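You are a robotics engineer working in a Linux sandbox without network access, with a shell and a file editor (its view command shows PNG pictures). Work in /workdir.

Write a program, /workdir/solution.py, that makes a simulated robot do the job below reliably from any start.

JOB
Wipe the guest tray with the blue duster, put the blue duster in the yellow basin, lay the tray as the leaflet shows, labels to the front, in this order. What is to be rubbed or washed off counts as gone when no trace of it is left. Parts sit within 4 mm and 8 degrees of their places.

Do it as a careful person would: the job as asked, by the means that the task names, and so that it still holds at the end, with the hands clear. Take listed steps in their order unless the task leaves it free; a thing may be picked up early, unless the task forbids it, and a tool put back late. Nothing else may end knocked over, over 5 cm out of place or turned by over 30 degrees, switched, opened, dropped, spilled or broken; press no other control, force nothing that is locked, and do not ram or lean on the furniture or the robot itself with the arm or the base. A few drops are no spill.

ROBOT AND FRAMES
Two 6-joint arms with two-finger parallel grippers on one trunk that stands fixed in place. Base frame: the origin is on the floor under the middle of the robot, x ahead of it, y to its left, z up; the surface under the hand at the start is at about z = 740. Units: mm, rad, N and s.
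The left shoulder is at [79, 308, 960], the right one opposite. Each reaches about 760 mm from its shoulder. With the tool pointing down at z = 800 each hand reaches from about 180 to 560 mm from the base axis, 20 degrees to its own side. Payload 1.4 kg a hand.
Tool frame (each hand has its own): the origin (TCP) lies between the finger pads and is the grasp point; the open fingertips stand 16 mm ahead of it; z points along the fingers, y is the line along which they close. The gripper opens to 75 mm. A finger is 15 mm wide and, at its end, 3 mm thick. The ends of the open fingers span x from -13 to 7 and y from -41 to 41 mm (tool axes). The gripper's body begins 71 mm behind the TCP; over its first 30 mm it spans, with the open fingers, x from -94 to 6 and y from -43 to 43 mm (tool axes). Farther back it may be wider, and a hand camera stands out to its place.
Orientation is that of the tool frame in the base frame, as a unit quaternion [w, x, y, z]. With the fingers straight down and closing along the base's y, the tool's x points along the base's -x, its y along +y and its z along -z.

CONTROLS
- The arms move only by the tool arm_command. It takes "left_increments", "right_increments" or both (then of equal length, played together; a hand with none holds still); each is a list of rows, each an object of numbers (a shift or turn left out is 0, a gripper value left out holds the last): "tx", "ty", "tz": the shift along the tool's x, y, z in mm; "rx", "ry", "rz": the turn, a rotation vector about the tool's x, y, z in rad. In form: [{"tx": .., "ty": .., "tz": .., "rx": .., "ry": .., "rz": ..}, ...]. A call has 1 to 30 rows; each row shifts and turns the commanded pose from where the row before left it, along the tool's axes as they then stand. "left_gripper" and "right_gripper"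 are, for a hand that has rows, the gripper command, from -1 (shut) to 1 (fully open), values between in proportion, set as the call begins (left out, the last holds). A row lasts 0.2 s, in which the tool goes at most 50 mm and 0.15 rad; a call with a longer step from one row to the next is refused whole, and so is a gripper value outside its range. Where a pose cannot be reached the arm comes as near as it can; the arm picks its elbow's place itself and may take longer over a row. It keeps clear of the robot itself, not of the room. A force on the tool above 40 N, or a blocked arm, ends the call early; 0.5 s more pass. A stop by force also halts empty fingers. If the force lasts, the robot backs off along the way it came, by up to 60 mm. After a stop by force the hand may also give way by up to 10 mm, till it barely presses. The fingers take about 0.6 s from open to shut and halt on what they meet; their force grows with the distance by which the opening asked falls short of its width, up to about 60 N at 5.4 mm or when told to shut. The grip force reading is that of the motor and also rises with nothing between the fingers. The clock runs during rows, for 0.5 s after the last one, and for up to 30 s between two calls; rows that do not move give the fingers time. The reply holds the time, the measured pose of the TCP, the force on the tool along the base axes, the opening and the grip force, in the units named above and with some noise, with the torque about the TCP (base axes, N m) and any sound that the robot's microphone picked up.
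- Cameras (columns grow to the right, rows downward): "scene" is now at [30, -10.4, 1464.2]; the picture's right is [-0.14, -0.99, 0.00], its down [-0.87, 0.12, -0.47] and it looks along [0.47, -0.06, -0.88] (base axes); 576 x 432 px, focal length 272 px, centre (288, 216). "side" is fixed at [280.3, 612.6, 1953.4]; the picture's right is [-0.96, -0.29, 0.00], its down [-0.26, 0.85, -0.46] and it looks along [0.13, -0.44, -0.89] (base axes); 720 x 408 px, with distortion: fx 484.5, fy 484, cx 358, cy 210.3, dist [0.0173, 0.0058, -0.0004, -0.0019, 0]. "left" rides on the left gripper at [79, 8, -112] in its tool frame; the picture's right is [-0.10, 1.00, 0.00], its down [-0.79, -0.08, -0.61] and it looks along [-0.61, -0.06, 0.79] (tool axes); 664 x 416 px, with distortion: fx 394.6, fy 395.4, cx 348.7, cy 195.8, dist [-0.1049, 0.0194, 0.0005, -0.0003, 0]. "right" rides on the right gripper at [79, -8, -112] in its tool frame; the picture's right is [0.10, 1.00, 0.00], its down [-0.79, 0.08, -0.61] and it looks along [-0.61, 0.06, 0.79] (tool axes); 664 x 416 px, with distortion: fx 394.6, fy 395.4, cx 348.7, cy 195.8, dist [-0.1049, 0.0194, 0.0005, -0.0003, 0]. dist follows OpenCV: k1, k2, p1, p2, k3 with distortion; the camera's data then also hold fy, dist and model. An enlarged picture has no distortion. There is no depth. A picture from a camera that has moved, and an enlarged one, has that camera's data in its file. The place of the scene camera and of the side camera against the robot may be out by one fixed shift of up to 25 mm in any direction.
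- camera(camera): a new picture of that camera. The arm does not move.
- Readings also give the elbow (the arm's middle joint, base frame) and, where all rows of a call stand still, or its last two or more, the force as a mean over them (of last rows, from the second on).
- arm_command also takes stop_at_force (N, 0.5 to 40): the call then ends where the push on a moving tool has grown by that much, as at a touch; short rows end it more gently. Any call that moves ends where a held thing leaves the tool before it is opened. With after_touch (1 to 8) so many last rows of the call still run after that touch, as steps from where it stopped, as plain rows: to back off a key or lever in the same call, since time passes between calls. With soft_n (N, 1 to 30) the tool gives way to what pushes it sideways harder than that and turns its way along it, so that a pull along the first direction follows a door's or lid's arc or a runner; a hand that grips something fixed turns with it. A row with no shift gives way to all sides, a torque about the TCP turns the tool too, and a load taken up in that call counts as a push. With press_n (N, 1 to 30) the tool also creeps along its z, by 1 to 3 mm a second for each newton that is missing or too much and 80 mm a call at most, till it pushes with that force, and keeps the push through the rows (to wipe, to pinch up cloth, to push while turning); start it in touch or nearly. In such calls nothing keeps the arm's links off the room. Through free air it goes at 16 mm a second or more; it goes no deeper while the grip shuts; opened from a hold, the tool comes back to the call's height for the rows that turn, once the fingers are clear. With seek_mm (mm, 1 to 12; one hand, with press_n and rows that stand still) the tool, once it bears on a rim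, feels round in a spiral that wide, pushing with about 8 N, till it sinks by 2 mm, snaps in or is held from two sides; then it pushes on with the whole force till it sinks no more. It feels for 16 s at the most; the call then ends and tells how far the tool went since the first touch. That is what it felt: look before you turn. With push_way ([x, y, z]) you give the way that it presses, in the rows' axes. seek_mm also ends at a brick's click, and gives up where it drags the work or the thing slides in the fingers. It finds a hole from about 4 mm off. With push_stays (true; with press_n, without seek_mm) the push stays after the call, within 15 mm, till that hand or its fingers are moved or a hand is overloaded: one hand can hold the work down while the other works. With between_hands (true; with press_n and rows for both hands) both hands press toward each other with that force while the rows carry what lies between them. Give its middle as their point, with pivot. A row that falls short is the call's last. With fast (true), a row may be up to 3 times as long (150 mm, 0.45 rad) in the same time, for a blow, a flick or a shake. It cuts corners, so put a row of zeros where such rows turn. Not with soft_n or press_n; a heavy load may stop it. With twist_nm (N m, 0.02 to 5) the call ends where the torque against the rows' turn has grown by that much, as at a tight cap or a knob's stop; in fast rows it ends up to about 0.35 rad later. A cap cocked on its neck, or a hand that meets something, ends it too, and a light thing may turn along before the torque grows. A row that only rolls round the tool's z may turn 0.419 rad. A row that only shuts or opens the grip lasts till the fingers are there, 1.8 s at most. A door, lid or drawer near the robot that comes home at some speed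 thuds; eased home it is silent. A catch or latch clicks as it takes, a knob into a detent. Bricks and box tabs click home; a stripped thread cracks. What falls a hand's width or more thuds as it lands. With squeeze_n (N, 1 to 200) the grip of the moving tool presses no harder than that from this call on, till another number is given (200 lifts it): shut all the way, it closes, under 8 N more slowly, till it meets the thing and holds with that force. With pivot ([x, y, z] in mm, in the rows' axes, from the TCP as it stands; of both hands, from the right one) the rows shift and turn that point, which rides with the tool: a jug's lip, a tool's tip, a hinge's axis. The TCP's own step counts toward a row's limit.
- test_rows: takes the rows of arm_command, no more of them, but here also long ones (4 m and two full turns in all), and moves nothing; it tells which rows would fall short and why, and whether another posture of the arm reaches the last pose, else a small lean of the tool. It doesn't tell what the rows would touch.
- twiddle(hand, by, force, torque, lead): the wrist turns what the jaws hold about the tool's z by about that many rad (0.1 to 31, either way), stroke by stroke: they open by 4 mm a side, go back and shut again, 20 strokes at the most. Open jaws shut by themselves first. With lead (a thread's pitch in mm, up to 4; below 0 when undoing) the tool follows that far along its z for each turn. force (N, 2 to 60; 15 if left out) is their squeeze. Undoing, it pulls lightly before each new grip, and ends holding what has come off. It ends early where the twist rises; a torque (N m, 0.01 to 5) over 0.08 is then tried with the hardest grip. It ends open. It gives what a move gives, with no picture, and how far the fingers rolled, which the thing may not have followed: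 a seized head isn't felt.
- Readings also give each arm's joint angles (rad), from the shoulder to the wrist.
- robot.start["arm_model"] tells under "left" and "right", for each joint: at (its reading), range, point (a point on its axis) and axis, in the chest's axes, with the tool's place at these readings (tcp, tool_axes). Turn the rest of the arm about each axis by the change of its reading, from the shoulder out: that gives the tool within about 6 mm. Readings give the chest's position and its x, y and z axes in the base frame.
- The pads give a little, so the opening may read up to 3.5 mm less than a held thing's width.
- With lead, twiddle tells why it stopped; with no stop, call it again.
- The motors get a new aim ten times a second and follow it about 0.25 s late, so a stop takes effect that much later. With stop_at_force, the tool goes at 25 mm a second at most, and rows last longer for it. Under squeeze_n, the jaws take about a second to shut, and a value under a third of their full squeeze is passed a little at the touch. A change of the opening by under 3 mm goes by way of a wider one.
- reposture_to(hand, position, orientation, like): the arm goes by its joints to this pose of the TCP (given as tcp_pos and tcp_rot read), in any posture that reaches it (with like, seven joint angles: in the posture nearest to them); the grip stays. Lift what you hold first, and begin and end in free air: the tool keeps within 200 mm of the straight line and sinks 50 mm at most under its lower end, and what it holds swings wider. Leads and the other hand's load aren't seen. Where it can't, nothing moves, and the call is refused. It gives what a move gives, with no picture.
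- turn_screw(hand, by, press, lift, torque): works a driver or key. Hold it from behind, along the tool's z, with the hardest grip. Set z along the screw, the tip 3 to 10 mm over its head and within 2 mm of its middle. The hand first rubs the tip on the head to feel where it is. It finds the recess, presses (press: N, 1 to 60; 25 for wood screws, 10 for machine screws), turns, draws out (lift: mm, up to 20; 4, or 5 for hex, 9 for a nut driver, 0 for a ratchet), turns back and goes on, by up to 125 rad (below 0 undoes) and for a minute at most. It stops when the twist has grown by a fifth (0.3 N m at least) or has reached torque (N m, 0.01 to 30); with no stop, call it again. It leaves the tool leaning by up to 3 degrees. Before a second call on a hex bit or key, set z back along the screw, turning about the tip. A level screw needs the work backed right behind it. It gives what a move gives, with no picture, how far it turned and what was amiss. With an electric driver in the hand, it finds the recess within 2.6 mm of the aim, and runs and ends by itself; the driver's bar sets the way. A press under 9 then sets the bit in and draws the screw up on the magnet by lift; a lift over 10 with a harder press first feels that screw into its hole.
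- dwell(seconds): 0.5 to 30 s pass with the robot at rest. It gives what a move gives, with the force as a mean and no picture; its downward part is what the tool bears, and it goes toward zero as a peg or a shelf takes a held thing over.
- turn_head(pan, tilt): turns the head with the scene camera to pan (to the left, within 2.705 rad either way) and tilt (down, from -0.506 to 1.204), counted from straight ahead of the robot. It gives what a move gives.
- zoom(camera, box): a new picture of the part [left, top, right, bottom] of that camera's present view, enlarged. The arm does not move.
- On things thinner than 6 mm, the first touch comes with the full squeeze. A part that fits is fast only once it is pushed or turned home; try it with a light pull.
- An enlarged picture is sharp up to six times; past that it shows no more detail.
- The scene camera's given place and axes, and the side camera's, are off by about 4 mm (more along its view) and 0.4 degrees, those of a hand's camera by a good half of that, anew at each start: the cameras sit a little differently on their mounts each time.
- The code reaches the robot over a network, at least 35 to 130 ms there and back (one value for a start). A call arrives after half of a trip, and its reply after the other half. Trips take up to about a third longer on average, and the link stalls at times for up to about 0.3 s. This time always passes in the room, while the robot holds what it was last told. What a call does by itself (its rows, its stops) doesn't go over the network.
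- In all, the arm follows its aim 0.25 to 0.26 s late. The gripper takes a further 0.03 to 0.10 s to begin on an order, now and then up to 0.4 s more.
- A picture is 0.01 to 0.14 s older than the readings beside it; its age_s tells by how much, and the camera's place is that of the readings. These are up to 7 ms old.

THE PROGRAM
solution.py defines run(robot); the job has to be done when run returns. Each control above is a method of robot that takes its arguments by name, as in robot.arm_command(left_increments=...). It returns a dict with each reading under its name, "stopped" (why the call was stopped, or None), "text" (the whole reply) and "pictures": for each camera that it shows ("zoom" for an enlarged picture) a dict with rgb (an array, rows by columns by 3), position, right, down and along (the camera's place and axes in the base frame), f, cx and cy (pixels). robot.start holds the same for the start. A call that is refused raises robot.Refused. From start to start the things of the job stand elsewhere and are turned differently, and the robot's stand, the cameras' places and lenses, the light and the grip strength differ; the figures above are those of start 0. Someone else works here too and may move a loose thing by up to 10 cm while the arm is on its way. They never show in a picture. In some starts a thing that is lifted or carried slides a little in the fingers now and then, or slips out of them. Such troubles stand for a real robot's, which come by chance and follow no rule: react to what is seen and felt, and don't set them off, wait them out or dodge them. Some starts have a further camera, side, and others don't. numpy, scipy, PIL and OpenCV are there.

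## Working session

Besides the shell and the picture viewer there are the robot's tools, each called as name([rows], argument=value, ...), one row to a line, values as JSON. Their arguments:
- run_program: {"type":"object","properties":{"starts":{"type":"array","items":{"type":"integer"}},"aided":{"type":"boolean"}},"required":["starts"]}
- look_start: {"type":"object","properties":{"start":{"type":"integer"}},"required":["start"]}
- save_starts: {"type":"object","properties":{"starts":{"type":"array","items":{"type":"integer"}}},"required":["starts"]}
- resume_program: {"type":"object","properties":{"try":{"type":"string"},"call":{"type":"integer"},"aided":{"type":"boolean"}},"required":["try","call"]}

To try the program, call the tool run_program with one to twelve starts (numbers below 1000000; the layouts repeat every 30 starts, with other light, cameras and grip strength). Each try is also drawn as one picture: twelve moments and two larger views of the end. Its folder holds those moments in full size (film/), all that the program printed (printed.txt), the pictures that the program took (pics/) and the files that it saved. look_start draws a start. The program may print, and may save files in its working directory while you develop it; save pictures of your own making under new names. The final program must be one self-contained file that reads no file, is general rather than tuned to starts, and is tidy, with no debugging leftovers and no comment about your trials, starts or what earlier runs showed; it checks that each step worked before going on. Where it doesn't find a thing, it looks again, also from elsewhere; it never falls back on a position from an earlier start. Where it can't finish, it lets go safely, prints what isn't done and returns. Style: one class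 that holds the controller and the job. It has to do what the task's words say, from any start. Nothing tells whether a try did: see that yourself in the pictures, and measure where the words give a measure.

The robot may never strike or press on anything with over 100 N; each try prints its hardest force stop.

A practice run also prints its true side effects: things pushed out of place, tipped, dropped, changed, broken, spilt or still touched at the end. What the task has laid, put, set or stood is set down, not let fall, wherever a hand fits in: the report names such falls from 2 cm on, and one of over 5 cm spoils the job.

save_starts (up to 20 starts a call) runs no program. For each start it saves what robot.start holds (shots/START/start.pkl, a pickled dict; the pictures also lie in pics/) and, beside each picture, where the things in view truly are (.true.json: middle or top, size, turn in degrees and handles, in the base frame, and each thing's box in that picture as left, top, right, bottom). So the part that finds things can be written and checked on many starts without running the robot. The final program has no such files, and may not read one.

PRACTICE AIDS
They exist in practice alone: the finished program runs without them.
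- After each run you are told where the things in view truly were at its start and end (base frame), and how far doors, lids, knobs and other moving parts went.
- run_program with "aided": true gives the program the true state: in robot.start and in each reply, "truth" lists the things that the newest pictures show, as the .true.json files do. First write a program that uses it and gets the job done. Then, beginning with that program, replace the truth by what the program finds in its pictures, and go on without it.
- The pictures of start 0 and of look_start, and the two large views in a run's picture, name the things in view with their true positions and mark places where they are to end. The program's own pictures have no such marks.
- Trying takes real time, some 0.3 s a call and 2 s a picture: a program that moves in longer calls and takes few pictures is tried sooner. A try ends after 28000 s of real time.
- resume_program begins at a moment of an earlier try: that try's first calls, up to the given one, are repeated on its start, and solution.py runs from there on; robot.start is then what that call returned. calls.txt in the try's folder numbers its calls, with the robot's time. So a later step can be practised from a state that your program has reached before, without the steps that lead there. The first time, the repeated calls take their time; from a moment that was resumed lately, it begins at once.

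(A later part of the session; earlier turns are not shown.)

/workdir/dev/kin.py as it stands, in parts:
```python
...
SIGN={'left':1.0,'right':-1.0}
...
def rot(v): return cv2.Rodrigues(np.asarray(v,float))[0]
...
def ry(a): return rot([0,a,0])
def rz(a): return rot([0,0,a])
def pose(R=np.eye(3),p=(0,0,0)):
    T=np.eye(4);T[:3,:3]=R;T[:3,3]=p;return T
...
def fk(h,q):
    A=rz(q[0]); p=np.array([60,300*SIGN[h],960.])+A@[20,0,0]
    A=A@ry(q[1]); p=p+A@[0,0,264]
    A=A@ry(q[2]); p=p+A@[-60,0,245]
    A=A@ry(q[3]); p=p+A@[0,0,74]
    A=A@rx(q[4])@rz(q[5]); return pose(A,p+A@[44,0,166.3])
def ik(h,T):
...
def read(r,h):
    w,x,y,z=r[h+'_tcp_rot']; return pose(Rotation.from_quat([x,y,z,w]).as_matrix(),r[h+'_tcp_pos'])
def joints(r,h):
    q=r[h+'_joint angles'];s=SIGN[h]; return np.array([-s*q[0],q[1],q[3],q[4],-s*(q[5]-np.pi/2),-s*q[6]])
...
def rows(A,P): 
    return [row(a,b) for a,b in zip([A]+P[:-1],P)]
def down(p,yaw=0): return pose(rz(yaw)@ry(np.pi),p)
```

```bash
cd /workdir; d=$(ls -d runs/* | tail -1); head -52 $d/printed.txt
```

```text
zero t 0.8 cmd [274.2 450.3 985.4] err [0. 0. 0.] rot mrad [0. 0. 0.] dq [-0.2  0.4  0.   1.2 -0.1  0.9] F [ 0.2 -0.6  1.2] None
far t 3.2 cmd [400. 100. 900.] err [ 2.1 -1.9  3.2] rot mrad [-6. -8. -2.] dq [ -1.8   1.  -16.    5.4  -0.2   0.2] F [-3.1  1.2  0.1] None
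zero t 4.0 cmd [400. 100. 900.] err [ 2.5 -2.4  3.3] rot mrad [ -6. -10.  -4.] dq [ -1.8   1.  -16.    3.4  -0.2   0.2] F [-1.   1.5  0.4] None
zero t 4.7 cmd [400. 100. 900.] err [ 2.6 -2.4  3.3] rot mrad [ -6. -10.  -4.] dq [ -1.8   1.  -17.    3.4  -0.2   0.2] F [-1.3  0.2  0.4] None
zero t 5.5 cmd [400. 100. 900.] err [ 2.8 -2.5  3.3] rot mrad [ -6. -10.  -4.] dq [ -1.8   1.  -17.    3.4  -0.2   0.2] F [-0.9  0.3 -0.5] None
x+1 t 6.2 cmd [401. 100. 900.] err [ 1.9 -2.   2.7] rot mrad [-6. -8. -2.] dq [ -2.9   2.1 -16.5   4.8  -0.2   1.1] F [-1.4  1.5  0. ] None
x+1 t 7.0 cmd [402. 100. 900.] err [ 1.4 -1.5  2.7] rot mrad [-6. -8. -2.] dq [ -2.   -1.8 -10.    0.2  -0.2   0. ] F [-1.4  0.5 -0.3] None
x+1 t 7.8 cmd [403. 100. 900.] err [ 0.9 -1.7  2.5] rot mrad [-6. -8. -2.] dq [-3.  -5.8 -3.4 -2.4 -0.2 -1. ] F [-1.3  0.2  0.2] None
x+1 t 8.5 cmd [404. 100. 900.] err [ 0.6 -1.3  2.9] rot mrad [-6. -6. -0.] dq [-2.1 -5.8 -3.8  0.  -0.2 -2.1] F [-2.3  0.5 -0.9] None
x+1 t 9.3 cmd [405. 100. 900.] err [ 0.4 -1.6  3.7] rot mrad [-6. -8. -0.] dq [-3.1 -6.8 -4.2  1.4 -0.2 -3.1] F [-1.4  0.7  0.3] None
x+1 t 10.0 cmd [406. 100. 900.] err [-0.2 -1.3  3. ] rot mrad [-6. -8.  2.] dq [-2.1 -8.8  1.6 -1.3 -0.2 -4.1] F [-2.6 -0.5 -0.2] None
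x+1 t 10.8 cmd [407. 100. 900.] err [-0.5 -1.4  4.2] rot mrad [-6. -8.  2.] dq [ -3.2 -10.9   1.3   1.   -0.2  -5.2] F [-1.1  1.5 -0.5] None
x+1 t 11.6 cmd [408. 100. 900.] err [-0.6 -2.2  3.5] rot mrad [-6. -8.  2.] dq [ -4.2 -12.    3.1  -1.7  -0.2  -6.2] F [-1.9  0.8 -0.1] None
x-1 t 12.3 cmd [407. 100. 900.] err [ 0.5 -2.3  3.6] rot mrad [ -6. -10.   2.] dq [-3.2 -7.9 -3.7 -1.  -0.2 -5.2] F [ 0.2 -0.1  0. ] None
x-1 t 13.1 cmd [406. 100. 900.] err [ 1.1 -2.3  3.3] rot mrad [ -6. -10.   2.] dq [-2.1 -3.8 -7.4  0.7 -0.2 -4.1] F [ 1.8 -1.4  1. ] None
x-1 t 13.8 cmd [405. 100. 900.] err [ 1.9 -2.   2.8] rot mrad [-6. -6.  2.] dq [ -1.1   0.2 -14.2   4.4  -0.2  -3.1] F [-0.6  0.2 -0.9] None
x-1 t 14.6 cmd [404. 100. 900.] err [-0.1 -1.   0.4] rot mrad [2. 4. 0.] dq [-2.1  4.2 -8.8  7.  -0.2 -2.1] F [ 0.9 -0.4  0.8] None
x-1 t 15.3 cmd [403. 100. 900.] err [ 0.9 -0.9  0.4] rot mrad [2. 4. 0.] dq [ -1.    8.2 -15.4   9.6  -0.2  -1. ] F [ 0.2 -0.3  0.2] None
x-1 t 16.1 cmd [402. 100. 900.] err [-0.6  0.1 -1.8] rot mrad [ 6. 12.  0.] dq [  0.   12.2 -11.   11.2  -0.2   0. ] F [ 0.4 -0.6  1.1] None
x-1 t 16.9 cmd [401. 100. 900.] err [-0.4  0.3 -2.7] rot mrad [ 8. 14.  0.] dq [  1.1  15.1 -12.5  13.8  -0.2   1.1] F [-0.1 -1.8  0.3] None
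x-1 t 17.6 cmd [400. 100. 900.] err [-1.5  0.3 -4.6] rot mrad [ 8. 18. -2.] dq [ 0.2 19.  -9.  10.4 -0.2  2.2] F [ 2.3 -0.5  0.9] None
y+1 t 18.4 cmd [400. 101. 900.] err [-1.1  0.4 -4. ] rot mrad [ 8. 18.  0.] dq [  0.1  19.1 -10.3  11.7  -0.2   0.1] F [ 3.4 -1.9  0.8] None
y+1 t 19.1 cmd [400. 102. 900.] err [-1.3 -0.5 -4.1] rot mrad [ 8. 18.  0.] dq [ -1.9  21.1 -13.7  15.   -0.2  -1.9] F [ 1.5 -1.   1.3] None
y+1 t 19.9 cmd [400. 103. 900.] err [-1.7 -0.6 -4.1] rot mrad [ 8. 18.  2.] dq [ -2.   19.1 -12.   13.3  -0.2  -4. ] F [ 1.8 -0.7 -0.7] None
y+1 t 20.7 cmd [400. 104. 900.] err [-1.5 -1.2 -4.2] rot mrad [ 8. 18.  2.] dq [ -4.1  21.1 -15.2  14.6  -0.2  -6.1] F [ 1.5 -0.1  0.8] None
y+1 t 21.4 cmd [400. 105. 900.] err [-1.4 -1.7 -3.4] rot mrad [ 8. 18.  4.] dq [ -5.1  22.1 -18.5  15.8  -0.2  -6.1] F [ 1.3  0.  -0.4] None
y+1 t 22.2 cmd [400. 106. 900.] err [-2.7 -1.9 -4.2] rot mrad [10. 20.  4.] dq [ -5.2  18.1 -10.7  13.1  -0.2  -8.2] F [ 2.  -0.2  0. ] None
z+1 t 22.9 cmd [400. 106. 901.] err [-2.2 -1.2 -4.3] rot mrad [ 8. 18.  4.] dq [-5.2 17.6 -7.6  9.4 -0.2 -7.2] F [ 2.  -1.4  0. ] None
z+1 t 23.7 cmd [400. 106. 902.] err [-1.8 -0.4 -5.4] rot mrad [ 8. 18.  4.] dq [-1.2 18.1 -4.4  5.8 -0.2 -5.2] F [0.8 0.1 0.2] None
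z+1 t 24.4 cmd [400. 106. 903.] err [-1.8 -0.4 -6.2] rot mrad [ 8. 18.  4.] dq [-1.2 18.5 -1.2  2.1 -0.2 -5.2] F [ 1.3 -0.7 -0.4] None
z+1 t 25.2 cmd [400. 106. 904.] err [-1.9 -0.3 -7.1] rot mrad [ 8. 18.  4.] dq [-1.2 17.   2.   0.4 -0.2 -5.2] F [ 0.3 -0.7  0.4] None
z+1 t 26.0 cmd [400. 106. 905.] err [-2.1 -0.4 -8. ] rot mrad [ 8. 20.  4.] dq [-1.2 17.5  5.3 -3.3 -0.2 -5.2] F [ 0.  -0.5  0.1] None
z+1 t 26.7 cmd [400. 106. 906.] err [-2.3 -0.1 -8.9] rot mrad [10. 20.  4.] dq [-1.2 17.9  8.5 -5.  -0.2 -5.2] F [ 0.5 -0.1 -0.1] None
z-1 t 27.5 cmd [400. 106. 905.] err [-2.1 -0.2 -7.9] rot mrad [ 8. 20.  4.] dq [-1.2 17.5  5.3 -1.3 -0.2 -5.2] F [ 0.3 -0.5 -0.3] None
z-1 t 28.2 cmd [400. 106. 904.] err [-1.9 -0.5 -6.5] rot mrad [ 8. 16.  4.] dq [-3.2 15.   2.   0.4 -0.2 -5.2] F [ 0.2 -1.7 -0.2] None
z-1 t 29.0 cmd [400. 106. 903.] err [-1.7 -0.4 -5. ] rot mrad [ 6. 16.  4.] dq [-1.2 14.5 -1.2  4.1 -0.2 -5.2] F [ 1.3  0.2 -0.3] None
z-1 t 29.8 cmd [400. 106. 902.] err [-1.8 -0.6 -4.1] rot mrad [ 8. 16.  4.] dq [-3.2 14.1 -4.4  7.8 -0.2 -5.2] F [ 0.5 -0.7  0.3] None
z-1 t 30.5 cmd [400. 106. 901.] err [-1.8 -0.6 -4.1] rot mrad [ 6. 16.  4.] dq [-3.2 13.6 -4.6  7.4 -0.2 -5.2] F [ 1.2 -0.5  0.4] None
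z-1 t 31.3 cmd [400. 106. 900.] err [-1.9 -0.4 -3.5] rot mrad [ 8. 16.  4.] dq [-1.2 13.1 -5.7 10.1 -0.2 -5.2] F [ 1.  -0.8 -0.6] None
[0, 0, -30] t 32.5 cmd [400. 106. 870.] err [ 0.3 -1.   4.5] rot mrad [-2. -4.  4.] dq [ -1.2  -5.  -10.1  11.5  -0.2  -3.2] F [-0.1  0.2  0.4] None
[0, 0, -30] t 33.6 cmd [400. 106. 840.] err [ 0.2 -1.2  7.8] rot mrad [-6. -8.  4.] dq [ -1.2 -16.7  -6.7  13.8  -0.2  -5.2] F [-0.4  0.2  1.2] None
[0, 0, 30] t 34.8 cmd [400. 106. 870.] err [-2.6  0.2 -7.3] rot mrad [ 6. 16.  4.] dq [-1.2 16.   7.9 -5.5 -0.2 -5.2] F [ 0.7 -0.1 -0.3] None
[30, 0, 0] t 35.9 cmd [430. 106. 870.] err [-0.4 -2.8  0.5] rot mrad [-4. -8.  4.] dq [ -4.8  -7.7   8.3 -11.1  -0.2  -8.8] F [-0.4  0.7  0.4] None
[-30, 0, 0] t 37.1 cmd [400. 106. 870.] err [ 0.1 -0.8 -4.6] rot mrad [ 8. 18. -2.] dq [ -1.2  26.  -20.1  15.5  -0.2  -0.2] F [ 1.3 -0.9 -0.1] None
[0, 30, 0] t 38.3 cmd [400. 136. 870.] err [-1.9 -3.5 -3.9] rot mrad [ 8. 20.  4.] dq [-10.4  22.7 -18.7  16.4  -0.2 -13.4] F [1.7 0.  0.4] None
[0, -30, 0] t 39.4 cmd [400. 106. 870.] err [1.8 1.3 1.6] rot mrad [-6. -8. -2.] dq [ 4.8 -7.   3.9 -7.5 -0.2  4.8] F [-1.   0.7 -0.1] None
[0, 0, -30] t 40.6 cmd [400. 106. 840.] err [2.4 1.  7.7] rot mrad [-4. -6. -2.] dq [  3.8 -10.7 -13.7  17.8  -0.2   4.8] F [0.3 0.4 0.5] None
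[2.1 1.  7.5]
zero5 t 45.7 cmd [400. 106. 840.] err [2.  1.  7.4] rot mrad [-4. -6. -2.] dq [  3.8 -10.7 -13.7  17.8  -0.2   4.8] F [0.3 0.3 0.4] None
sf t 47.3 cmd [400. 106. 815.] err [ 1.7 -0.1  7.5] rot mrad [-4. -6. -0.] dq [  1.8 -13.8  -7.9  13.1  -0.2   1.8] F [-0.3 -0.3  0.6] None
sf t 50.7 cmd [400. 106. 745.] err [ 3.5 -0.9 17.2] rot mrad [-6. -8. -0.] dq [  1.8 -35.4 -15.4  39.2  -0.2   1.8] F [-0.7  0.5  0.7] stopped in row 14 (left hand): the force on the tool changed by as much as was asked; the commanded pose now lies on the row's line, as far along as the tool got
[403.5 105.1 762.2]
```

```bash
cd /workdir; cat > tmp/e2.py <<'E'
import pickle
def run(robot):
    r=robot.start; log=[]; out={}
    tray=[t for t in r['truth'] if t['name']=='guest tray'][0]; c=np.array(tray['centre'])
    C={h:read(r,h) for h in SIGN}; Q={h:joints(r,h) for h in SIGN}
    def goq(h,q,tail=0):
        n=int(max(np.abs(q-Q[h]).max()/0.07,1))+1
        P=[fk(h,Q[h]+(q-Q[h])*k/n) for k in range(1,n+1)]
        while any(np.linalg.norm(list(x.values())[:3])>49 or np.linalg.norm(list(x.values())[3:])>0.148 for x in rows(C[h],P)):
            n+=1; P=[fk(h,Q[h]+(q-Q[h])*k/n) for k in range(1,n+1)]
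        R=rows(C[h],P)
        for i in range(0,n,30):
            r=robot.arm_command(**{h+'_increments':R[i:i+30]})
            if r['stopped']: print('STOP',r['stopped'])
        C[h]=P[-1];Q[h]=q; return r
    def park(h): return goq(h,np.array([1.75*SIGN[h],-0.2,1.9,1.4,0,0]))
    for h in SIGN: park(h)
    r=robot.turn_head(pan=float(np.arctan2(c[1],c[0])*0.7),tilt=1.05)
    robot.camera(camera='scene')
    for j in range(3):
        for i in range(4):
            robot.zoom(camera='scene',box=[144*i,108*j,144*i+144,108*j+108])
    if int(c[0]) in (401,386,416,428):
        rng=np.random.default_rng(int(c[0]))
        for h in SIGN:
            goq(h,ik(h,down([300,250*SIGN[h],980])))
            k=0
            while k<24:
                p=c+[rng.uniform(-90,90),rng.uniform(-130,130),rng.uniform(135,210)]
                T=pose(rot([*rng.normal(0,0.2,2),0]),p)@down([0,0,0],rng.uniform(-2.5,2.5))
                q=ik(h,T)
                if q is None: continue
                cam=(T@[79,0,-113,1])[:3]; al=T[:3,:3]@[-.45,0,.89]; hit=cam+al*(745-cam[2])/al[2]
                if np.linalg.norm(hit[:2]-c[:2])>70: continue
                k+=1
                r=goq(h,q); p=robot.camera(camera=h)['pictures'][h]
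                log.append(dict(h=h,qc=q,q=joints(r,h),T=read(r,h),pic=p))
            goq(h,ik(h,down([300,250*SIGN[h],980]))); park(h)
        pickle.dump(log,open('hand.pkl','wb'))
        for pan in (1.2,-1.2):
            robot.turn_head(pan=pan,tilt=0.7); robot.camera(camera='scene')
E
cat dev/kin.py tmp/e2.py > solution.py
```

```text
(no output)
```

run_program(starts=[0,1,2,3,4,5], aided=true)

```text
start 0: the program ran to its end; ended at 265 s after 132 calls; force stops 0; side effects: none; picture: runs/007_start0/film.png
truly, at the start (base frame, mm): blue duster middle [355.0, -320.0, 750.0]; guest tray middle [428.0, -56.0, 750.0], turned -180.0 degrees; basin top [355.0, -320.0, 744.0], turned -88.0 degrees; teak bottle stand middle [271.0, 322.0, 752.0], turned -88.0 degrees; shampoo miniature middle [295.0, 184.0, 787.0], turned 125.0 degrees; conditioner miniature middle [465.0, 425.0, 787.0], turned 161.0 degrees; shower gel miniature middle [454.0, 223.0, 787.0], turned 105.0 degrees; body lotion miniature middle [421.0, 143.0, 787.0], turned 15.0 degrees; teak carton rack middle [528.0, 350.0, 755.0], turned -91.0 degrees; dental kit carton middle [351.0, 398.0, 790.0], turned 139.0 degrees; vanity kit carton middle [539.0, 211.0, 777.0], turned -93.0 degrees; shower cap carton middle [630.0, 130.0, 777.0], turned 21.0 degrees; grey soap dish middle [684.0, 379.0, 749.0], turned -90.0 degrees; wrapped guest soap middle [617.0, 208.0, 751.0], turned 1.0 degrees; teak coaster middle [570.0, -347.0, 748.0], turned 87.0 degrees; tooth glass middle [568.0, -249.0, 783.0], turned 92.0 degrees
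truly, at the end (base frame, mm): blue duster middle [355.0, -320.0, 750.0]; guest tray middle [428.0, -56.0, 750.0], turned -180.0 degrees; basin top [355.0, -320.0, 744.0], turned -88.0 degrees; teak bottle stand middle [271.0, 322.0, 752.0], turned -88.0 degrees; shampoo miniature middle [295.0, 184.0, 787.0], turned 125.0 degrees; conditioner miniature middle [465.0, 425.0, 787.0], turned 161.0 degrees; shower gel miniature middle [454.0, 223.0, 787.0], turned 105.0 degrees; body lotion miniature middle [421.0, 143.0, 787.0], turned 15.0 degrees; teak carton rack middle [528.0, 350.0, 755.0], turned -91.0 degrees; dental kit carton middle [351.0, 398.0, 790.0], turned 139.0 degrees; vanity kit carton middle [539.0, 211.0, 777.0], turned -93.0 degrees; shower cap carton middle [630.0, 130.0, 777.0], turned 21.0 degrees; grey soap dish middle [684.0, 379.0, 749.0], turned -90.0 degrees; wrapped guest soap middle [617.0, 208.0, 751.0], turned 1.0 degrees; teak coaster middle [570.0, -347.0, 748.0], turned 87.0 degrees; tooth glass middle [568.0, -249.0, 783.0], turned 92.0 degrees

start 1: the program ran to its end; ended at 267 s after 131 calls; force stops 0; side effects: none; picture: runs/007_start1/film.png
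truly, at the start (base frame, mm): blue duster middle [346.0, -211.0, 750.0]; guest tray middle [386.0, 133.0, 750.0], turned -88.0 degrees; basin top [346.0, -211.0, 744.0], turned -85.0 degrees; teak bottle stand middle [299.0, 577.0, 752.0], turned 85.0 degrees; shampoo miniature middle [693.0, 410.0, 787.0], turned 79.0 degrees; conditioner miniature middle [394.0, 352.0, 787.0], turned 74.0 degrees; shower gel miniature middle [301.0, 411.0, 787.0], turned -9.0 degrees; body lotion miniature middle [412.0, 628.0, 787.0], turned -126.0 degrees; teak carton rack middle [518.0, 478.0, 755.0], turned -87.0 degrees; dental kit carton middle [618.0, 264.0, 790.0], turned -164.0 degrees; vanity kit carton middle [453.0, 510.0, 777.0], turned 146.0 degrees; shower cap carton middle [244.0, 420.0, 777.0], turned 85.0 degrees; grey soap dish middle [614.0, 523.0, 749.0], turned -38.0 degrees; wrapped guest soap middle [515.0, 626.0, 751.0], turned -126.0 degrees; teak coaster middle [529.0, -129.0, 748.0], turned 25.0 degrees; tooth glass middle [442.0, -365.0, 783.0], turned -84.0 degrees
truly, at the end (base frame, mm): blue duster middle [346.0, -211.0, 750.0]; guest tray middle [386.0, 133.0, 750.0], turned -88.0 degrees; basin top [346.0, -211.0, 744.0], turned -85.0 degrees; teak bottle stand middle [299.0, 577.0, 752.0], turned 85.0 degrees; shampoo miniature middle [693.0, 410.0, 787.0], turned 79.0 degrees; conditioner miniature middle [394.0, 352.0, 787.0], turned 74.0 degrees; shower gel miniature middle [301.0, 411.0, 787.0], turned -9.0 degrees; body lotion miniature middle [412.0, 628.0, 787.0], turned -126.0 degrees; teak carton rack middle [518.0, 478.0, 755.0], turned -87.0 degrees; dental kit carton middle [618.0, 264.0, 790.0], turned -164.0 degrees;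 vanity kit carton middle [453.0, 510.0, 777.0], turned 146.0 degrees; shower cap carton middle [244.0, 420.0, 777.0], turned 85.0 degrees; grey soap dish middle [614.0, 523.0, 749.0], turned -38.0 degrees; wrapped guest soap middle [515.0, 626.0, 751.0], turned -126.0 degrees; teak coaster middle [529.0, -129.0, 748.0], turned 25.0 degrees; tooth glass middle [442.0, -365.0, 783.0], turned -84.0 degrees

start 2: the program ran to its end; ended at 13 s after 16 calls; force stops 0; side effects: none; picture: runs/007_start2/film.png
truly, at the start (base frame, mm): blue duster middle [304.0, -242.0, 750.0]; guest tray middle [321.0, 75.0, 750.0], turned 91.0 degrees; basin top [303.0, -243.0, 744.0], turned -92.0 degrees; teak bottle stand middle [295.0, 436.0, 752.0], turned 105.0 degrees; shampoo miniature middle [458.0, 586.0, 787.0], turned 72.0 degrees; conditioner miniature middle [491.0, 406.0, 787.0], turned 124.0 degrees; shower gel miniature middle [544.0, 26.0, 787.0], turned -101.0 degrees; body lotion miniature middle [220.0, 574.0, 787.0], turned 105.0 degrees; teak carton rack middle [660.0, 449.0, 755.0], turned 114.0 degrees; dental kit carton middle [554.0, 498.0, 790.0], turned -106.0 degrees; vanity kit carton middle [483.0, 311.0, 777.0], turned 135.0 degrees; shower cap carton middle [564.0, 360.0, 777.0], turned 107.0 degrees; grey soap dish middle [431.0, 492.0, 749.0], turned 180.0 degrees; wrapped guest soap middle [518.0, 115.0, 751.0], turned -45.0 degrees; teak coaster middle [650.0, -244.0, 748.0], turned -103.0 degrees; tooth glass middle [425.0, -401.0, 783.0], turned -60.0 degrees
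truly, at the end (base frame, mm): blue duster middle [304.0, -242.0, 750.0]; guest tray middle [321.0, 75.0, 750.0], turned 91.0 degrees; basin top [303.0, -243.0, 744.0], turned -92.0 degrees; teak bottle stand middle [295.0, 436.0, 752.0], turned 105.0 degrees; shampoo miniature middle [458.0, 586.0, 787.0], turned 72.0 degrees; conditioner miniature middle [491.0, 406.0, 787.0], turned 124.0 degrees; shower gel miniature middle [544.0, 26.0, 787.0], turned -101.0 degrees; body lotion miniature middle [220.0, 574.0, 787.0], turned 105.0 degrees; teak carton rack middle [660.0, 449.0, 755.0], turned 114.0 degrees; dental kit carton middle [554.0, 498.0, 790.0], turned -106.0 degrees; vanity kit carton middle [483.0, 311.0, 777.0], turned 135.0 degrees; shower cap carton middle [564.0, 360.0, 777.0], turned 107.0 degrees; grey soap dish middle [431.0, 492.0, 749.0], turned 180.0 degrees; wrapped guest soap middle [518.0, 115.0, 751.0], turned -45.0 degrees; teak coaster middle [650.0, -244.0, 748.0], turned -103.0 degrees; tooth glass middle [425.0, -401.0, 783.0], turned -60.0 degrees

start 3: the program ran to its end; ended at 314 s after 139 calls; force stops 0; side effects: none; picture: runs/007_start3/film.png
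truly, at the start (base frame, mm): blue duster middle [365.0, -349.0, 750.0]; guest tray middle [416.0, 19.0, 750.0], turned -87.0 degrees; basin top [365.0, -349.0, 744.0], turned -88.0 degrees; teak bottle stand middle [263.0, 324.0, 752.0], turned 81.0 degrees; shampoo miniature middle [587.0, 522.0, 787.0], turned -40.0 degrees; conditioner miniature middle [785.0, 308.0, 787.0], turned 16.0 degrees; shower gel miniature middle [485.0, 303.0, 787.0], turned -78.0 degrees; body lotion miniature middle [285.0, 512.0, 787.0], turned 29.0 degrees; teak carton rack middle [602.0, 308.0, 755.0], turned -88.0 degrees; dental kit carton middle [378.0, 352.0, 790.0], turned -67.0 degrees; vanity kit carton middle [383.0, 253.0, 777.0], turned -69.0 degrees; shower cap carton middle [403.0, 495.0, 777.0], turned -30.0 degrees; grey soap dish middle [783.0, 232.0, 749.0], turned 10.0 degrees; wrapped guest soap middle [606.0, 64.0, 751.0], turned -163.0 degrees; teak coaster middle [511.0, -227.0, 748.0], turned -87.0 degrees; tooth glass middle [609.0, -143.0, 783.0], turned -131.0 degrees
truly, at the end (base frame, mm): blue duster middle [365.0, -349.0, 750.0]; guest tray middle [416.0, 19.0, 750.0], turned -87.0 degrees; basin top [365.0, -349.0, 744.0], turned -88.0 degrees; teak bottle stand middle [263.0, 324.0, 752.0], turned 81.0 degrees; shampoo miniature middle [587.0, 522.0, 787.0], turned -40.0 degrees; conditioner miniature middle [785.0, 308.0, 787.0], turned 16.0 degrees; shower gel miniature middle [485.0, 303.0, 787.0], turned -78.0 degrees; body lotion miniature middle [285.0, 512.0, 787.0], turned 29.0 degrees; teak carton rack middle [602.0, 308.0, 755.0], turned -88.0 degrees; dental kit carton middle [378.0, 352.0, 790.0], turned -67.0 degrees; vanity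 kit carton middle [383.0, 253.0, 777.0], turned -69.0 degrees; shower cap carton middle [403.0, 495.0, 777.0], turned -30.0 degrees; grey soap dish middle [783.0, 232.0, 749.0], turned 10.0 degrees; wrapped guest soap middle [606.0, 64.0, 751.0], turned -163.0 degrees; teak coaster middle [511.0, -227.0, 748.0], turned -87.0 degrees; tooth glass middle [609.0, -143.0, 783.0], turned -131.0 degrees

start 4: the program ran to its end; ended at 265 s after 126 calls; force stops 0; side effects: none; picture: runs/007_start4/film.png
truly, at the start (base frame, mm): blue duster middle [345.0, -261.0, 750.0]; guest tray middle [401.0, 60.0, 750.0], turned -93.0 degrees; basin top [345.0, -262.0, 744.0], turned -90.0 degrees; teak bottle stand middle [295.0, 389.0, 752.0], turned -88.0 degrees; shampoo miniature middle [497.0, 553.0, 787.0], turned -133.0 degrees; conditioner miniature middle [380.0, 421.0, 787.0], turned -28.0 degrees; shower gel miniature middle [617.0, 225.0, 787.0], turned -67.0 degrees; body lotion miniature middle [367.0, 292.0, 787.0], turned 65.0 degrees; teak carton rack middle [525.0, 375.0, 755.0], turned -92.0 degrees; dental kit carton middle [598.0, 423.0, 790.0], turned 111.0 degrees; vanity kit carton middle [409.0, 355.0, 777.0], turned 1.0 degrees; shower cap carton middle [458.0, 294.0, 777.0], turned 111.0 degrees; grey soap dish middle [607.0, 537.0, 749.0], turned 28.0 degrees; wrapped guest soap middle [664.0, 338.0, 751.0], turned -88.0 degrees; teak coaster middle [680.0, -310.0, 748.0], turned 55.0 degrees; tooth glass middle [579.0, -204.0, 783.0], turned -93.0 degrees
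truly, at the end (base frame, mm): blue duster middle [345.0, -261.0, 750.0]; guest tray middle [401.0, 60.0, 750.0], turned -93.0 degrees; basin top [345.0, -262.0, 744.0], turned -90.0 degrees; teak bottle stand middle [295.0, 389.0, 752.0], turned -88.0 degrees; shampoo miniature middle [497.0, 553.0, 787.0], turned -133.0 degrees; shower gel miniature middle [617.0, 225.0, 787.0], turned -67.0 degrees; body lotion miniature middle [367.0, 292.0, 787.0], turned 65.0 degrees; teak carton rack middle [525.0, 375.0, 755.0], turned -92.0 degrees; dental kit carton middle [598.0, 423.0, 790.0], turned 111.0 degrees; vanity kit carton middle [409.0, 355.0, 777.0], turned 1.0 degrees; shower cap carton middle [458.0, 294.0, 777.0], turned 111.0 degrees; grey soap dish middle [607.0, 537.0, 749.0], turned 28.0 degrees; wrapped guest soap middle [664.0, 338.0, 751.0], turned -88.0 degrees; teak coaster middle [680.0, -310.0, 748.0], turned 55.0 degrees; tooth glass middle [579.0, -204.0, 783.0], turned -93.0 degrees; paper glass cover middle [674.0, -461.0, 748.0], turned -150.0 degrees

start 5: the program ran to its end; ended at 10 s after 16 calls; force stops 0; side effects: none; picture: runs/007_start5/film.png
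truly, at the start (base frame, mm): blue duster middle [396.0, -284.0, 750.0]; guest tray middle [424.0, -25.0, 750.0], turned -1.0 degrees; basin top [396.0, -284.0, 744.0], turned -98.0 degrees; teak bottle stand middle [290.0, 247.0, 752.0], turned -88.0 degrees; shampoo miniature middle [601.0, 504.0, 787.0], turned 13.0 degrees; conditioner miniature middle [384.0, 467.0, 787.0], turned 83.0 degrees; shower gel miniature middle [325.0, 443.0, 787.0], turned 9.0 degrees; body lotion miniature middle [302.0, 546.0, 787.0], turned 158.0 degrees; teak carton rack middle [519.0, 306.0, 755.0], turned 88.0 degrees; dental kit carton middle [501.0, 507.0, 790.0], turned 51.0 degrees; vanity kit carton middle [373.0, 269.0, 777.0], turned -111.0 degrees; shower cap carton middle [391.0, 331.0, 777.0], turned -28.0 degrees; grey soap dish middle [696.0, 388.0, 749.0], turned 41.0 degrees; wrapped guest soap middle [616.0, 205.0, 751.0], turned 78.0 degrees; teak coaster middle [554.0, -234.0, 748.0], turned -98.0 degrees; tooth glass middle [731.0, -228.0, 783.0], turned -175.0 degrees
truly, at the end (base frame, mm): blue duster middle [396.0, -284.0, 750.0]; guest tray middle [424.0, -25.0, 750.0], turned -1.0 degrees; basin top [396.0, -284.0, 744.0], turned -98.0 degrees; teak bottle stand middle [290.0, 247.0, 752.0], turned -88.0 degrees; shampoo miniature middle [601.0, 504.0, 787.0], turned 13.0 degrees; conditioner miniature middle [384.0, 467.0, 787.0], turned 83.0 degrees; shower gel miniature middle [325.0, 443.0, 787.0], turned 9.0 degrees; body lotion miniature middle [302.0, 546.0, 787.0], turned 158.0 degrees; teak carton rack middle [519.0, 306.0, 755.0], turned 88.0 degrees; dental kit carton middle [501.0, 507.0, 790.0], turned 51.0 degrees; vanity kit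 carton middle [373.0, 269.0, 777.0], turned -111.0 degrees; shower cap carton middle [391.0, 331.0, 777.0], turned -28.0 degrees; grey soap dish middle [696.0, 388.0, 749.0], turned 41.0 degrees; wrapped guest soap middle [616.0, 205.0, 751.0], turned 78.0 degrees; teak coaster middle [554.0, -234.0, 748.0], turned -98.0 degrees; tooth glass middle [731.0, -228.0, 783.0], turned -175.0 degrees
```

```bash
cd /workdir; ls -ld --time-style=full-iso runs/*
```

```text
drwxr-xr-x 3 agent agent 4096 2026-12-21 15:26:43.841267528 +0000 runs/002_start1
drwxr-xr-x 4 agent agent 4096 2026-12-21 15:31:52.773267528 +0000 runs/004_start4
drwxr-xr-x 4 agent agent 4096 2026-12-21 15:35:02.529267528 +0000 runs/005_start4
drwxr-xr-x 4 agent agent 4096 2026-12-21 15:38:25.893267528 +0000 runs/006_start4
drwxr-xr-x 4 agent agent 4096 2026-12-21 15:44:34.709267528 +0000 runs/007_start0
drwxr-xr-x 4 agent agent 4096 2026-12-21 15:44:40.537267528 +0000 runs/007_start1
drwxr-xr-x 4 agent agent 4096 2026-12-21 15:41:20.181267528 +0000 runs/007_start2
drwxr-xr-x 4 agent agent 4096 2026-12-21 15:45:07.945267528 +0000 runs/007_start3
drwxr-xr-x 4 agent agent 4096 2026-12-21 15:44:43.101267528 +0000 runs/007_start4
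drwxr-xr-x 4 agent agent 4096 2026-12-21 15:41:21.229267528 +0000 runs/007_start5
```

```bash
cd /workdir; ls runs/007_start4/pics | head -30 | tr '\n' ' '; ls runs/007_start4; cat > dev/data.py <<'E'
import glob,json,cv2,numpy as np
def loadpic(f):
    p=json.load(open(f[:-4]+'.json'))
    for k in('position','right','down','along'): p[k]=np.array(p[k])
    p['rgb']=cv2.imread(f)[:,:,::-1].copy(); return p
def mosaic(d):
    F=sorted(glob.glob(d+'/pics/*_zoom.png'))[:12]; P=[loadpic(f) for f in F]
    m=dict(P[0]); m['rgb']=np.vstack([np.hstack([p['rgb'] for p in P[4*j:4*j+4]]) for j in range(3)]); return m
def truth(s):
    T={}
    for c in ['scene','side','left','right']:
        try:
            for t in json.load(open(f'/workdir/shots/{s}/pics/000_{c}.true.json'))['things']: T[t['name']]=t
        except FileNotFoundError: pass
    return T
def save(f,rgb): cv2.imwrite(f,np.ascontiguousarray(rgb[:,:,::-1]))
E
cd dev; python3 -c "
from data import *
m=mosaic('../runs/007_start3'); save('../tmp/a.png',m['rgb'][:1150,250:2150])
for f in sorted(glob.glob('../runs/007_start3/pics/*_zoom.json'))[:6]: print(open(f).read())
I=[]
for s in (1,3,0):
    F=sorted(glob.glob(f'../runs/007_start{s}/pics/*_scene.png'))[-2:]
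    I.append(np.vstack([cv2.imread(f) for f in F]))
cv2.imwrite('../tmp/b.png',np.hstack(I))
"
```

```text
000_left.json 000_left.png 000_right.json 000_right.png 000_scene.json 000_scene.png 000_side.json 000_side.png 005_scene.json 005_scene.png 006_zoom.json 006_zoom.png 007_zoom.json 007_zoom.png 008_zoom.json 008_zoom.png 009_zoom.json 009_zoom.png 010_zoom.json 010_zoom.png 011_zoom.json 011_zoom.png 012_zoom.json 012_zoom.png 013_zoom.json 013_zoom.png 014_zoom.json 014_zoom.png 015_zoom.json 015_zoom.png calls.txt
film
film.png
hand.pkl
pics
printed.txt
solution.py
{"position": [33.4, 2.5, 1466.5], "right": [0.0319, -0.9995, 0.0], "down": [-0.8675, -0.0277, -0.4966], "along": [0.4963, 0.0159, -0.868], "f": 926.3, "cx": 1152.0, "cy": 864.0, "age_s": 0.024}
{"position": [33.4, 2.5, 1466.5], "right": [0.0319, -0.9995, 0.0], "down": [-0.8675, -0.0277, -0.4966], "along": [0.4963, 0.0159, -0.868], "f": 926.3, "cx": 576.0, "cy": 864.0, "age_s": 0.04}
{"position": [33.4, 2.5, 1466.5], "right": [0.0319, -0.9995, 0.0], "down": [-0.8675, -0.0277, -0.4966], "along": [0.4963, 0.0159, -0.868], "f": 926.3, "cx": 0.0, "cy": 864.0, "age_s": 0.043}
{"position": [33.4, 2.5, 1466.5], "right": [0.0319, -0.9995, 0.0], "down": [-0.8675, -0.0277, -0.4966], "along": [0.4963, 0.0159, -0.868], "f": 926.3, "cx": -576.0, "cy": 864.0, "age_s": 0.046}
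{"position": [33.4, 2.5, 1466.5], "right": [0.0319, -0.9995, 0.0], "down": [-0.8675, -0.0277, -0.4966], "along": [0.4963, 0.0159, -0.868], "f": 926.3, "cx": 1152.0, "cy": 432.0, "age_s": 0.049}
{"position": [33.4, 2.5, 1466.5], "right": [0.0319, -0.9995, 0.0], "down": [-0.8675, -0.0277, -0.4966], "along": [0.4963, 0.0159, -0.868], "f": 926.3, "cx": 576.0, "cy": 432.0, "age_s": 0.052}
```

View /workdir/tmp/a.png

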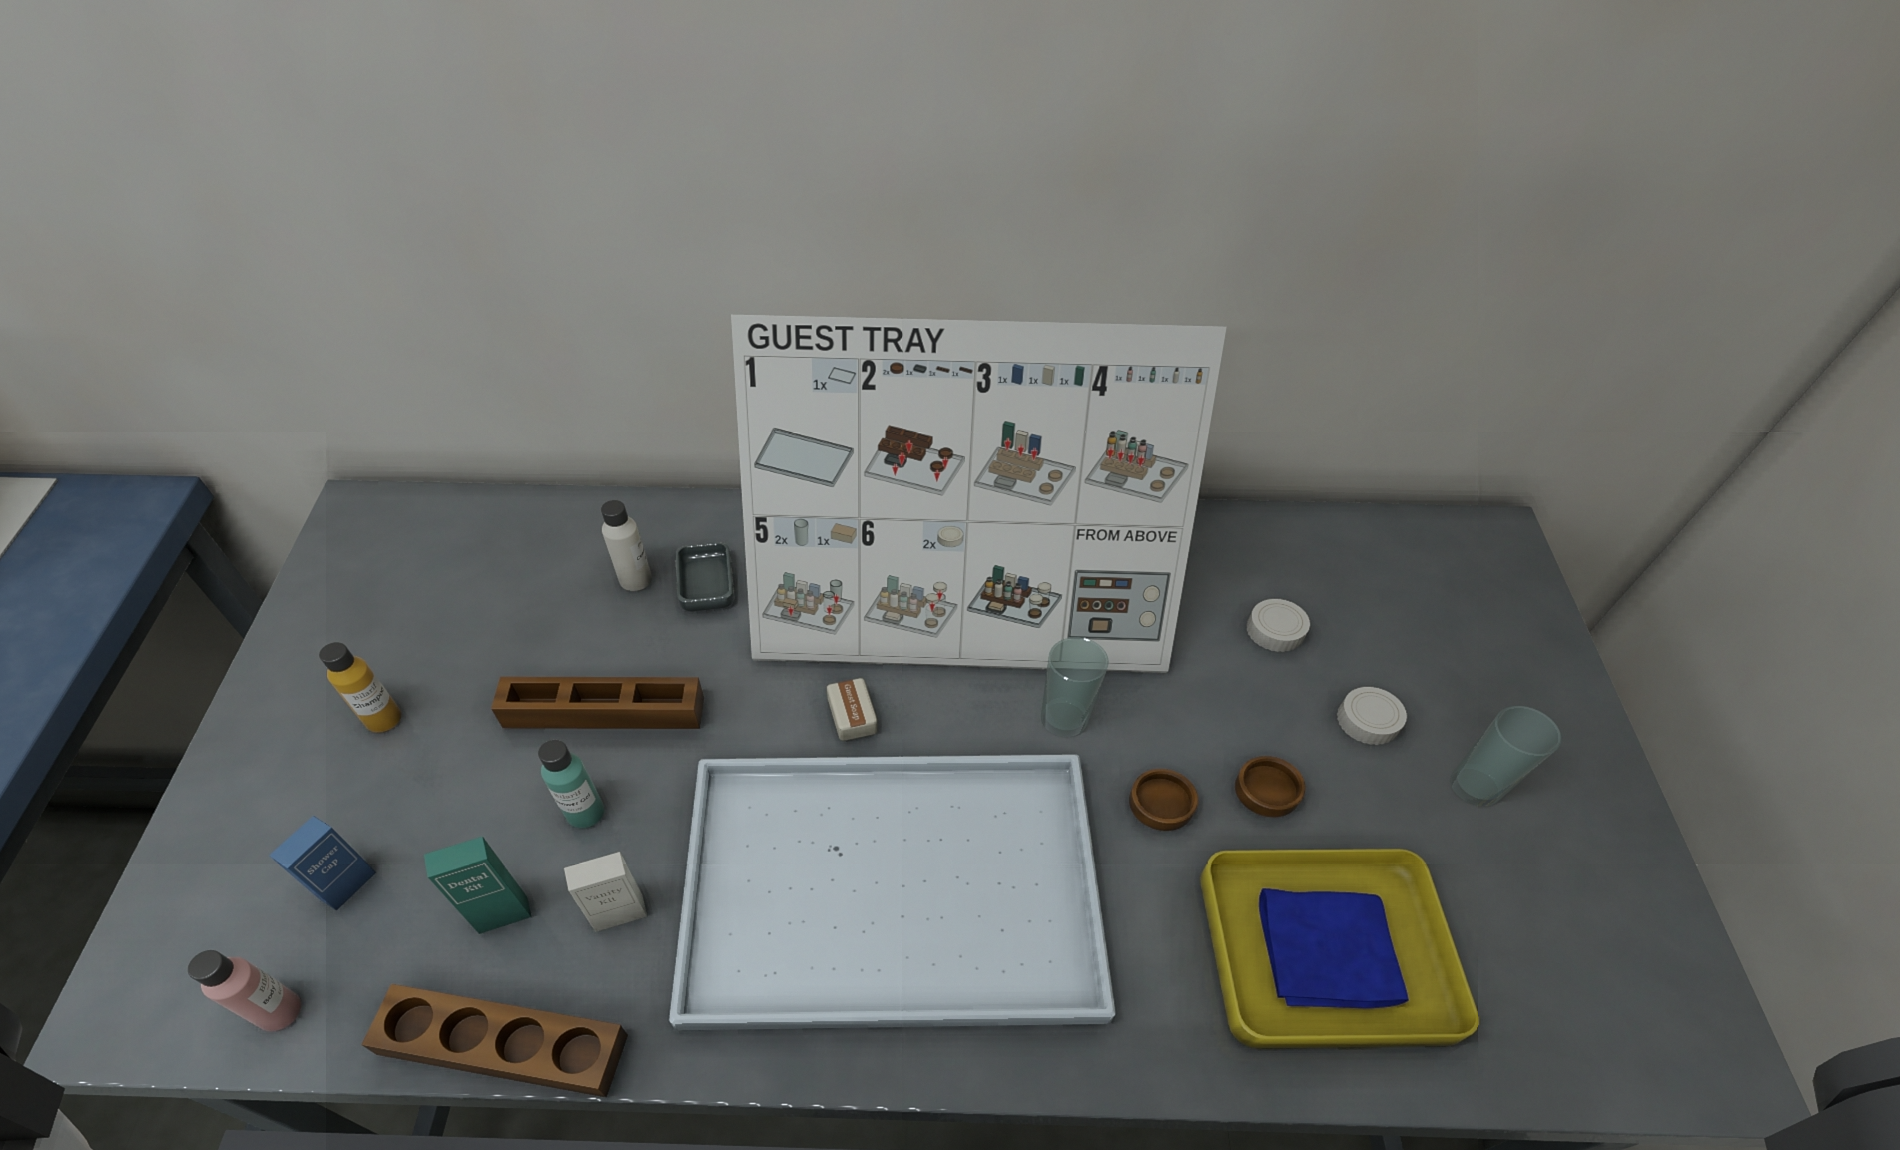

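View /workdir/tmp/b.png

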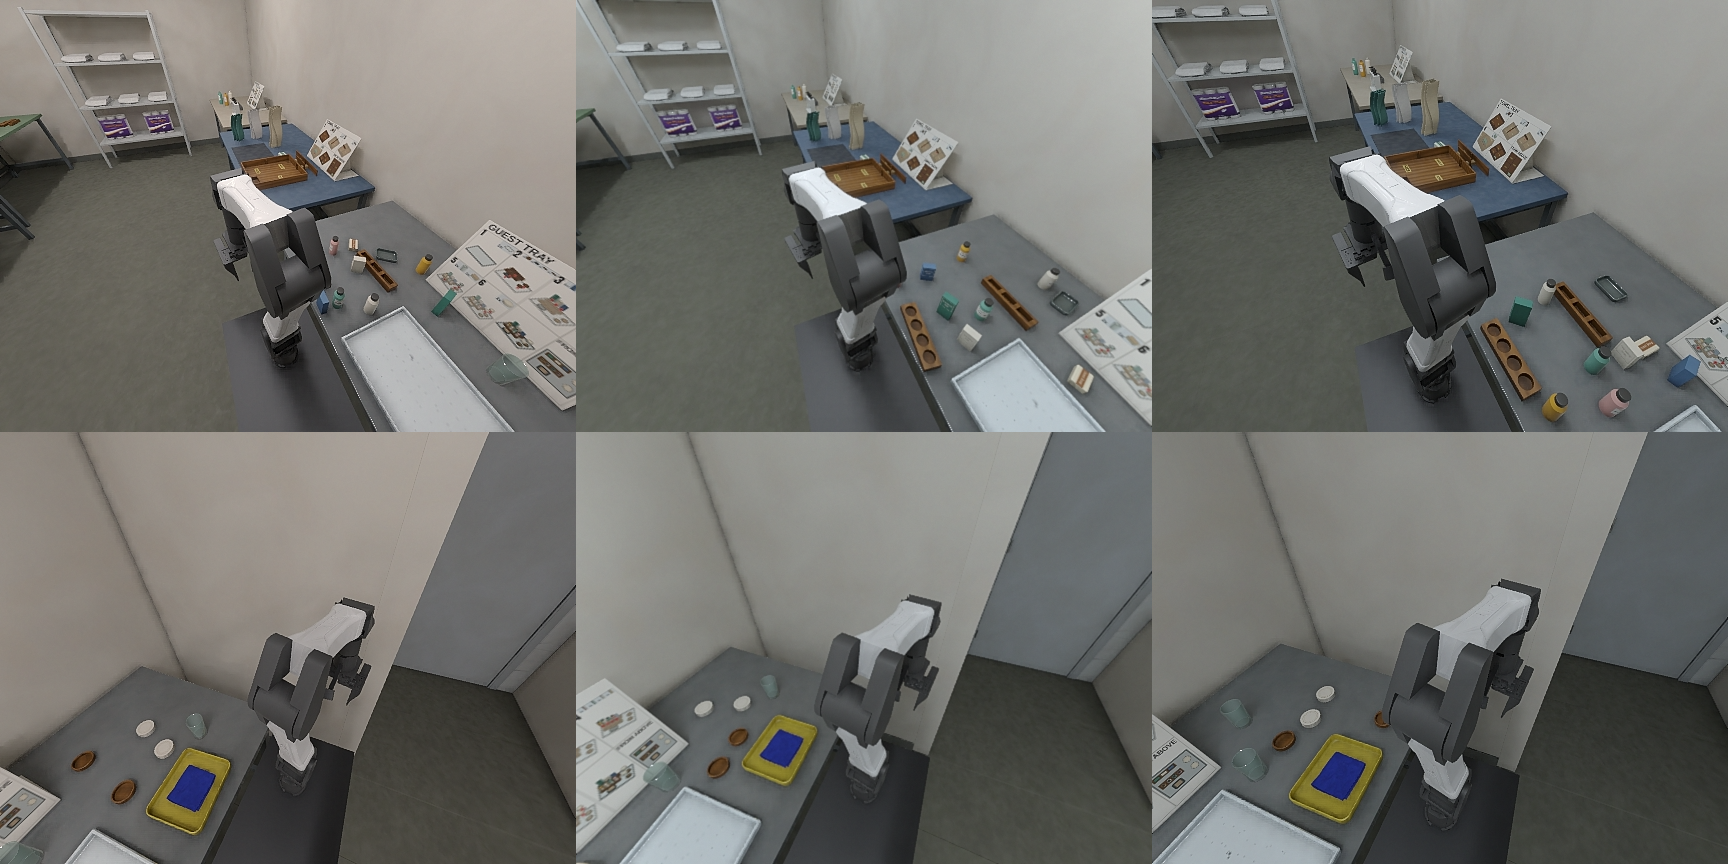

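```bash
cd /workdir; cat > tmp/e3.py <<'E'
import pickle
def run(robot):
    r=robot.start; log=[]
    TR={t['name']:t for t in r['truth']}; c=np.array(TR['guest tray']['centre'])
    C={h:read(r,h) for h in SIGN}; Q={h:joints(r,h) for h in SIGN}
    def goq(h,q,**kw):
        n=int(max(np.abs(q-Q[h]).max()/0.11,1))+1
        P=[fk(h,Q[h]+(q-Q[h])*k/n) for k in range(1,n+1)]
        while any(np.linalg.norm(list(x.values())[:3])>49 or np.linalg.norm(list(x.values())[3:])>0.148 for x in rows(C[h],P)):
            n+=1; P=[fk(h,Q[h]+(q-Q[h])*k/n) for k in range(1,n+1)]
        R=rows(C[h],P)
        for i in range(0,n,30):
            r=robot.arm_command(**{h+'_increments':R[i:i+30]},**kw)
            if r['stopped']: print('STOP',r['stopped'])
        C[h]=P[-1];Q[h]=q; return r
    def park(h): return goq(h,np.array([1.75*SIGN[h],-0.2,1.9,1.4,0,0]))
    for h in SIGN: park(h)
    r=robot.turn_head(pan=0.1,tilt=1.05)
    S=robot.camera(camera='scene')['pictures']['scene']
    def px(S,p):
        d=np.array(p)-S['position']; return np.array([S['cx'],S['cy']])+S['f']*np.array([d@S['right'],d@S['down']])/(d@S['along'])
    def zoom(cam,S,p,s,tag):
        H,W=S['rgb'].shape[:2]; u=px(S,p); hw=np.array([W,H])/2/s; u=np.clip(u,hw,[W,H]-hw)
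        z=robot.zoom(camera=cam,box=[float(v) for v in np.r_[u-hw,u+hw]])
        for t in z.get('truth',[]):
            if t['name'] not in TR or t.get('centre')!=TR[t['name']].get('centre'): print(tag,{k:v for k,v in t.items() if k!='box'})
        log.append(dict(tag=tag,cam=cam,pic=z['pictures']['zoom'])); return z
    zoom('scene',S,c,1.9,'tray')
    for sx in(-1,1):
        for sy in(-1,1): zoom('scene',S,c+[sx*90,sy*120,0],6,'corner')
    for y in (-400,-300,-200):
        for x in (500,680): zoom('scene',S,[x,y,760],6,'right')
    for n,t in TR.items():
        if 'centre' in t: zoom('scene',S,t['centre'],6 if t.get('size',[0])[0]<100 else 4.5,n)
    zoom('scene',S,c+[300,-130,50],6,'leaflet')
    h='left'
    goq(h,ik(h,down([300,300,980])))
    for n,t in list(TR.items())+[('cover',dict(centre=[560,-260,750]))]:
        if 'centre' not in t or n in('guest tray',): continue
        p=np.array(t['centre'])
        if (p[1]<0)!=(h=='right'):
            goq(h,ik(h,down([300,300*SIGN[h],980]))); park(h); h='right' if h=='left' else 'left'; goq(h,ik(h,down([300,300*SIGN[h],980])))
        az=np.arctan2(p[1]-300*SIGN[h],p[0]-60); q=None
        for tl in (0,0.2,0.4,0.6):
            R=rz(az)@ry(np.pi-tl); ray=R@np.array([-.42,0,.91]); d=(900+113*np.cos(tl)-p[2])/-ray[2]
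            T=pose(R,p-ray*d-R@[79,0,-113]); q=ik(h,T)
            if q is not None: break
        if q is None: continue
        goq(h,q); P=robot.camera(camera=h)['pictures'][h]; log.append(dict(tag='h '+n,cam=h,pic=P))
        zoom(h,P,p,2 if t.get('size',[0])[0]<100 else 1.2,'hz '+n)
    goq(h,ik(h,down([300,300*SIGN[h],980]))); park(h); h='left'; goq(h,ik(h,down([300,300,1000])))
    p=np.array([400,30,1010.]); v=p+[0,80,0]-S['position']; v/=np.linalg.norm(v)
    z=np.array([0.3,-1,0]); z=z-v*(z@v); z/=np.linalg.norm(z)
    for k in range(4):
        R=np.c_[v,np.cross(z,v),z]@rz(k*np.pi/2); q=ik(h,pose(R,p))
        if q is None: print('no',k); continue
        for g in (1,-1):
            goq(h,q,left_gripper=g); r=robot.dwell(seconds=0.6)
            zoom('scene',S,p-z*70,3.5,f'grip{k} {g}'); log[-1]['T']=read(r,h)
    for g in (1,0.3,-0.3,-1):
        goq(h,q,left_gripper=g); r=robot.dwell(seconds=0.6)
        log.append(dict(tag=f'fingers {g}',cam=h,pic=robot.camera(camera=h)['pictures'][h],T=read(r,h),gap=r['left_finger_gap']))
    pickle.dump(log,open('close.pkl','wb'))
E
cat dev/kin.py tmp/e3.py > solution.py
```

```text
(no output)
```

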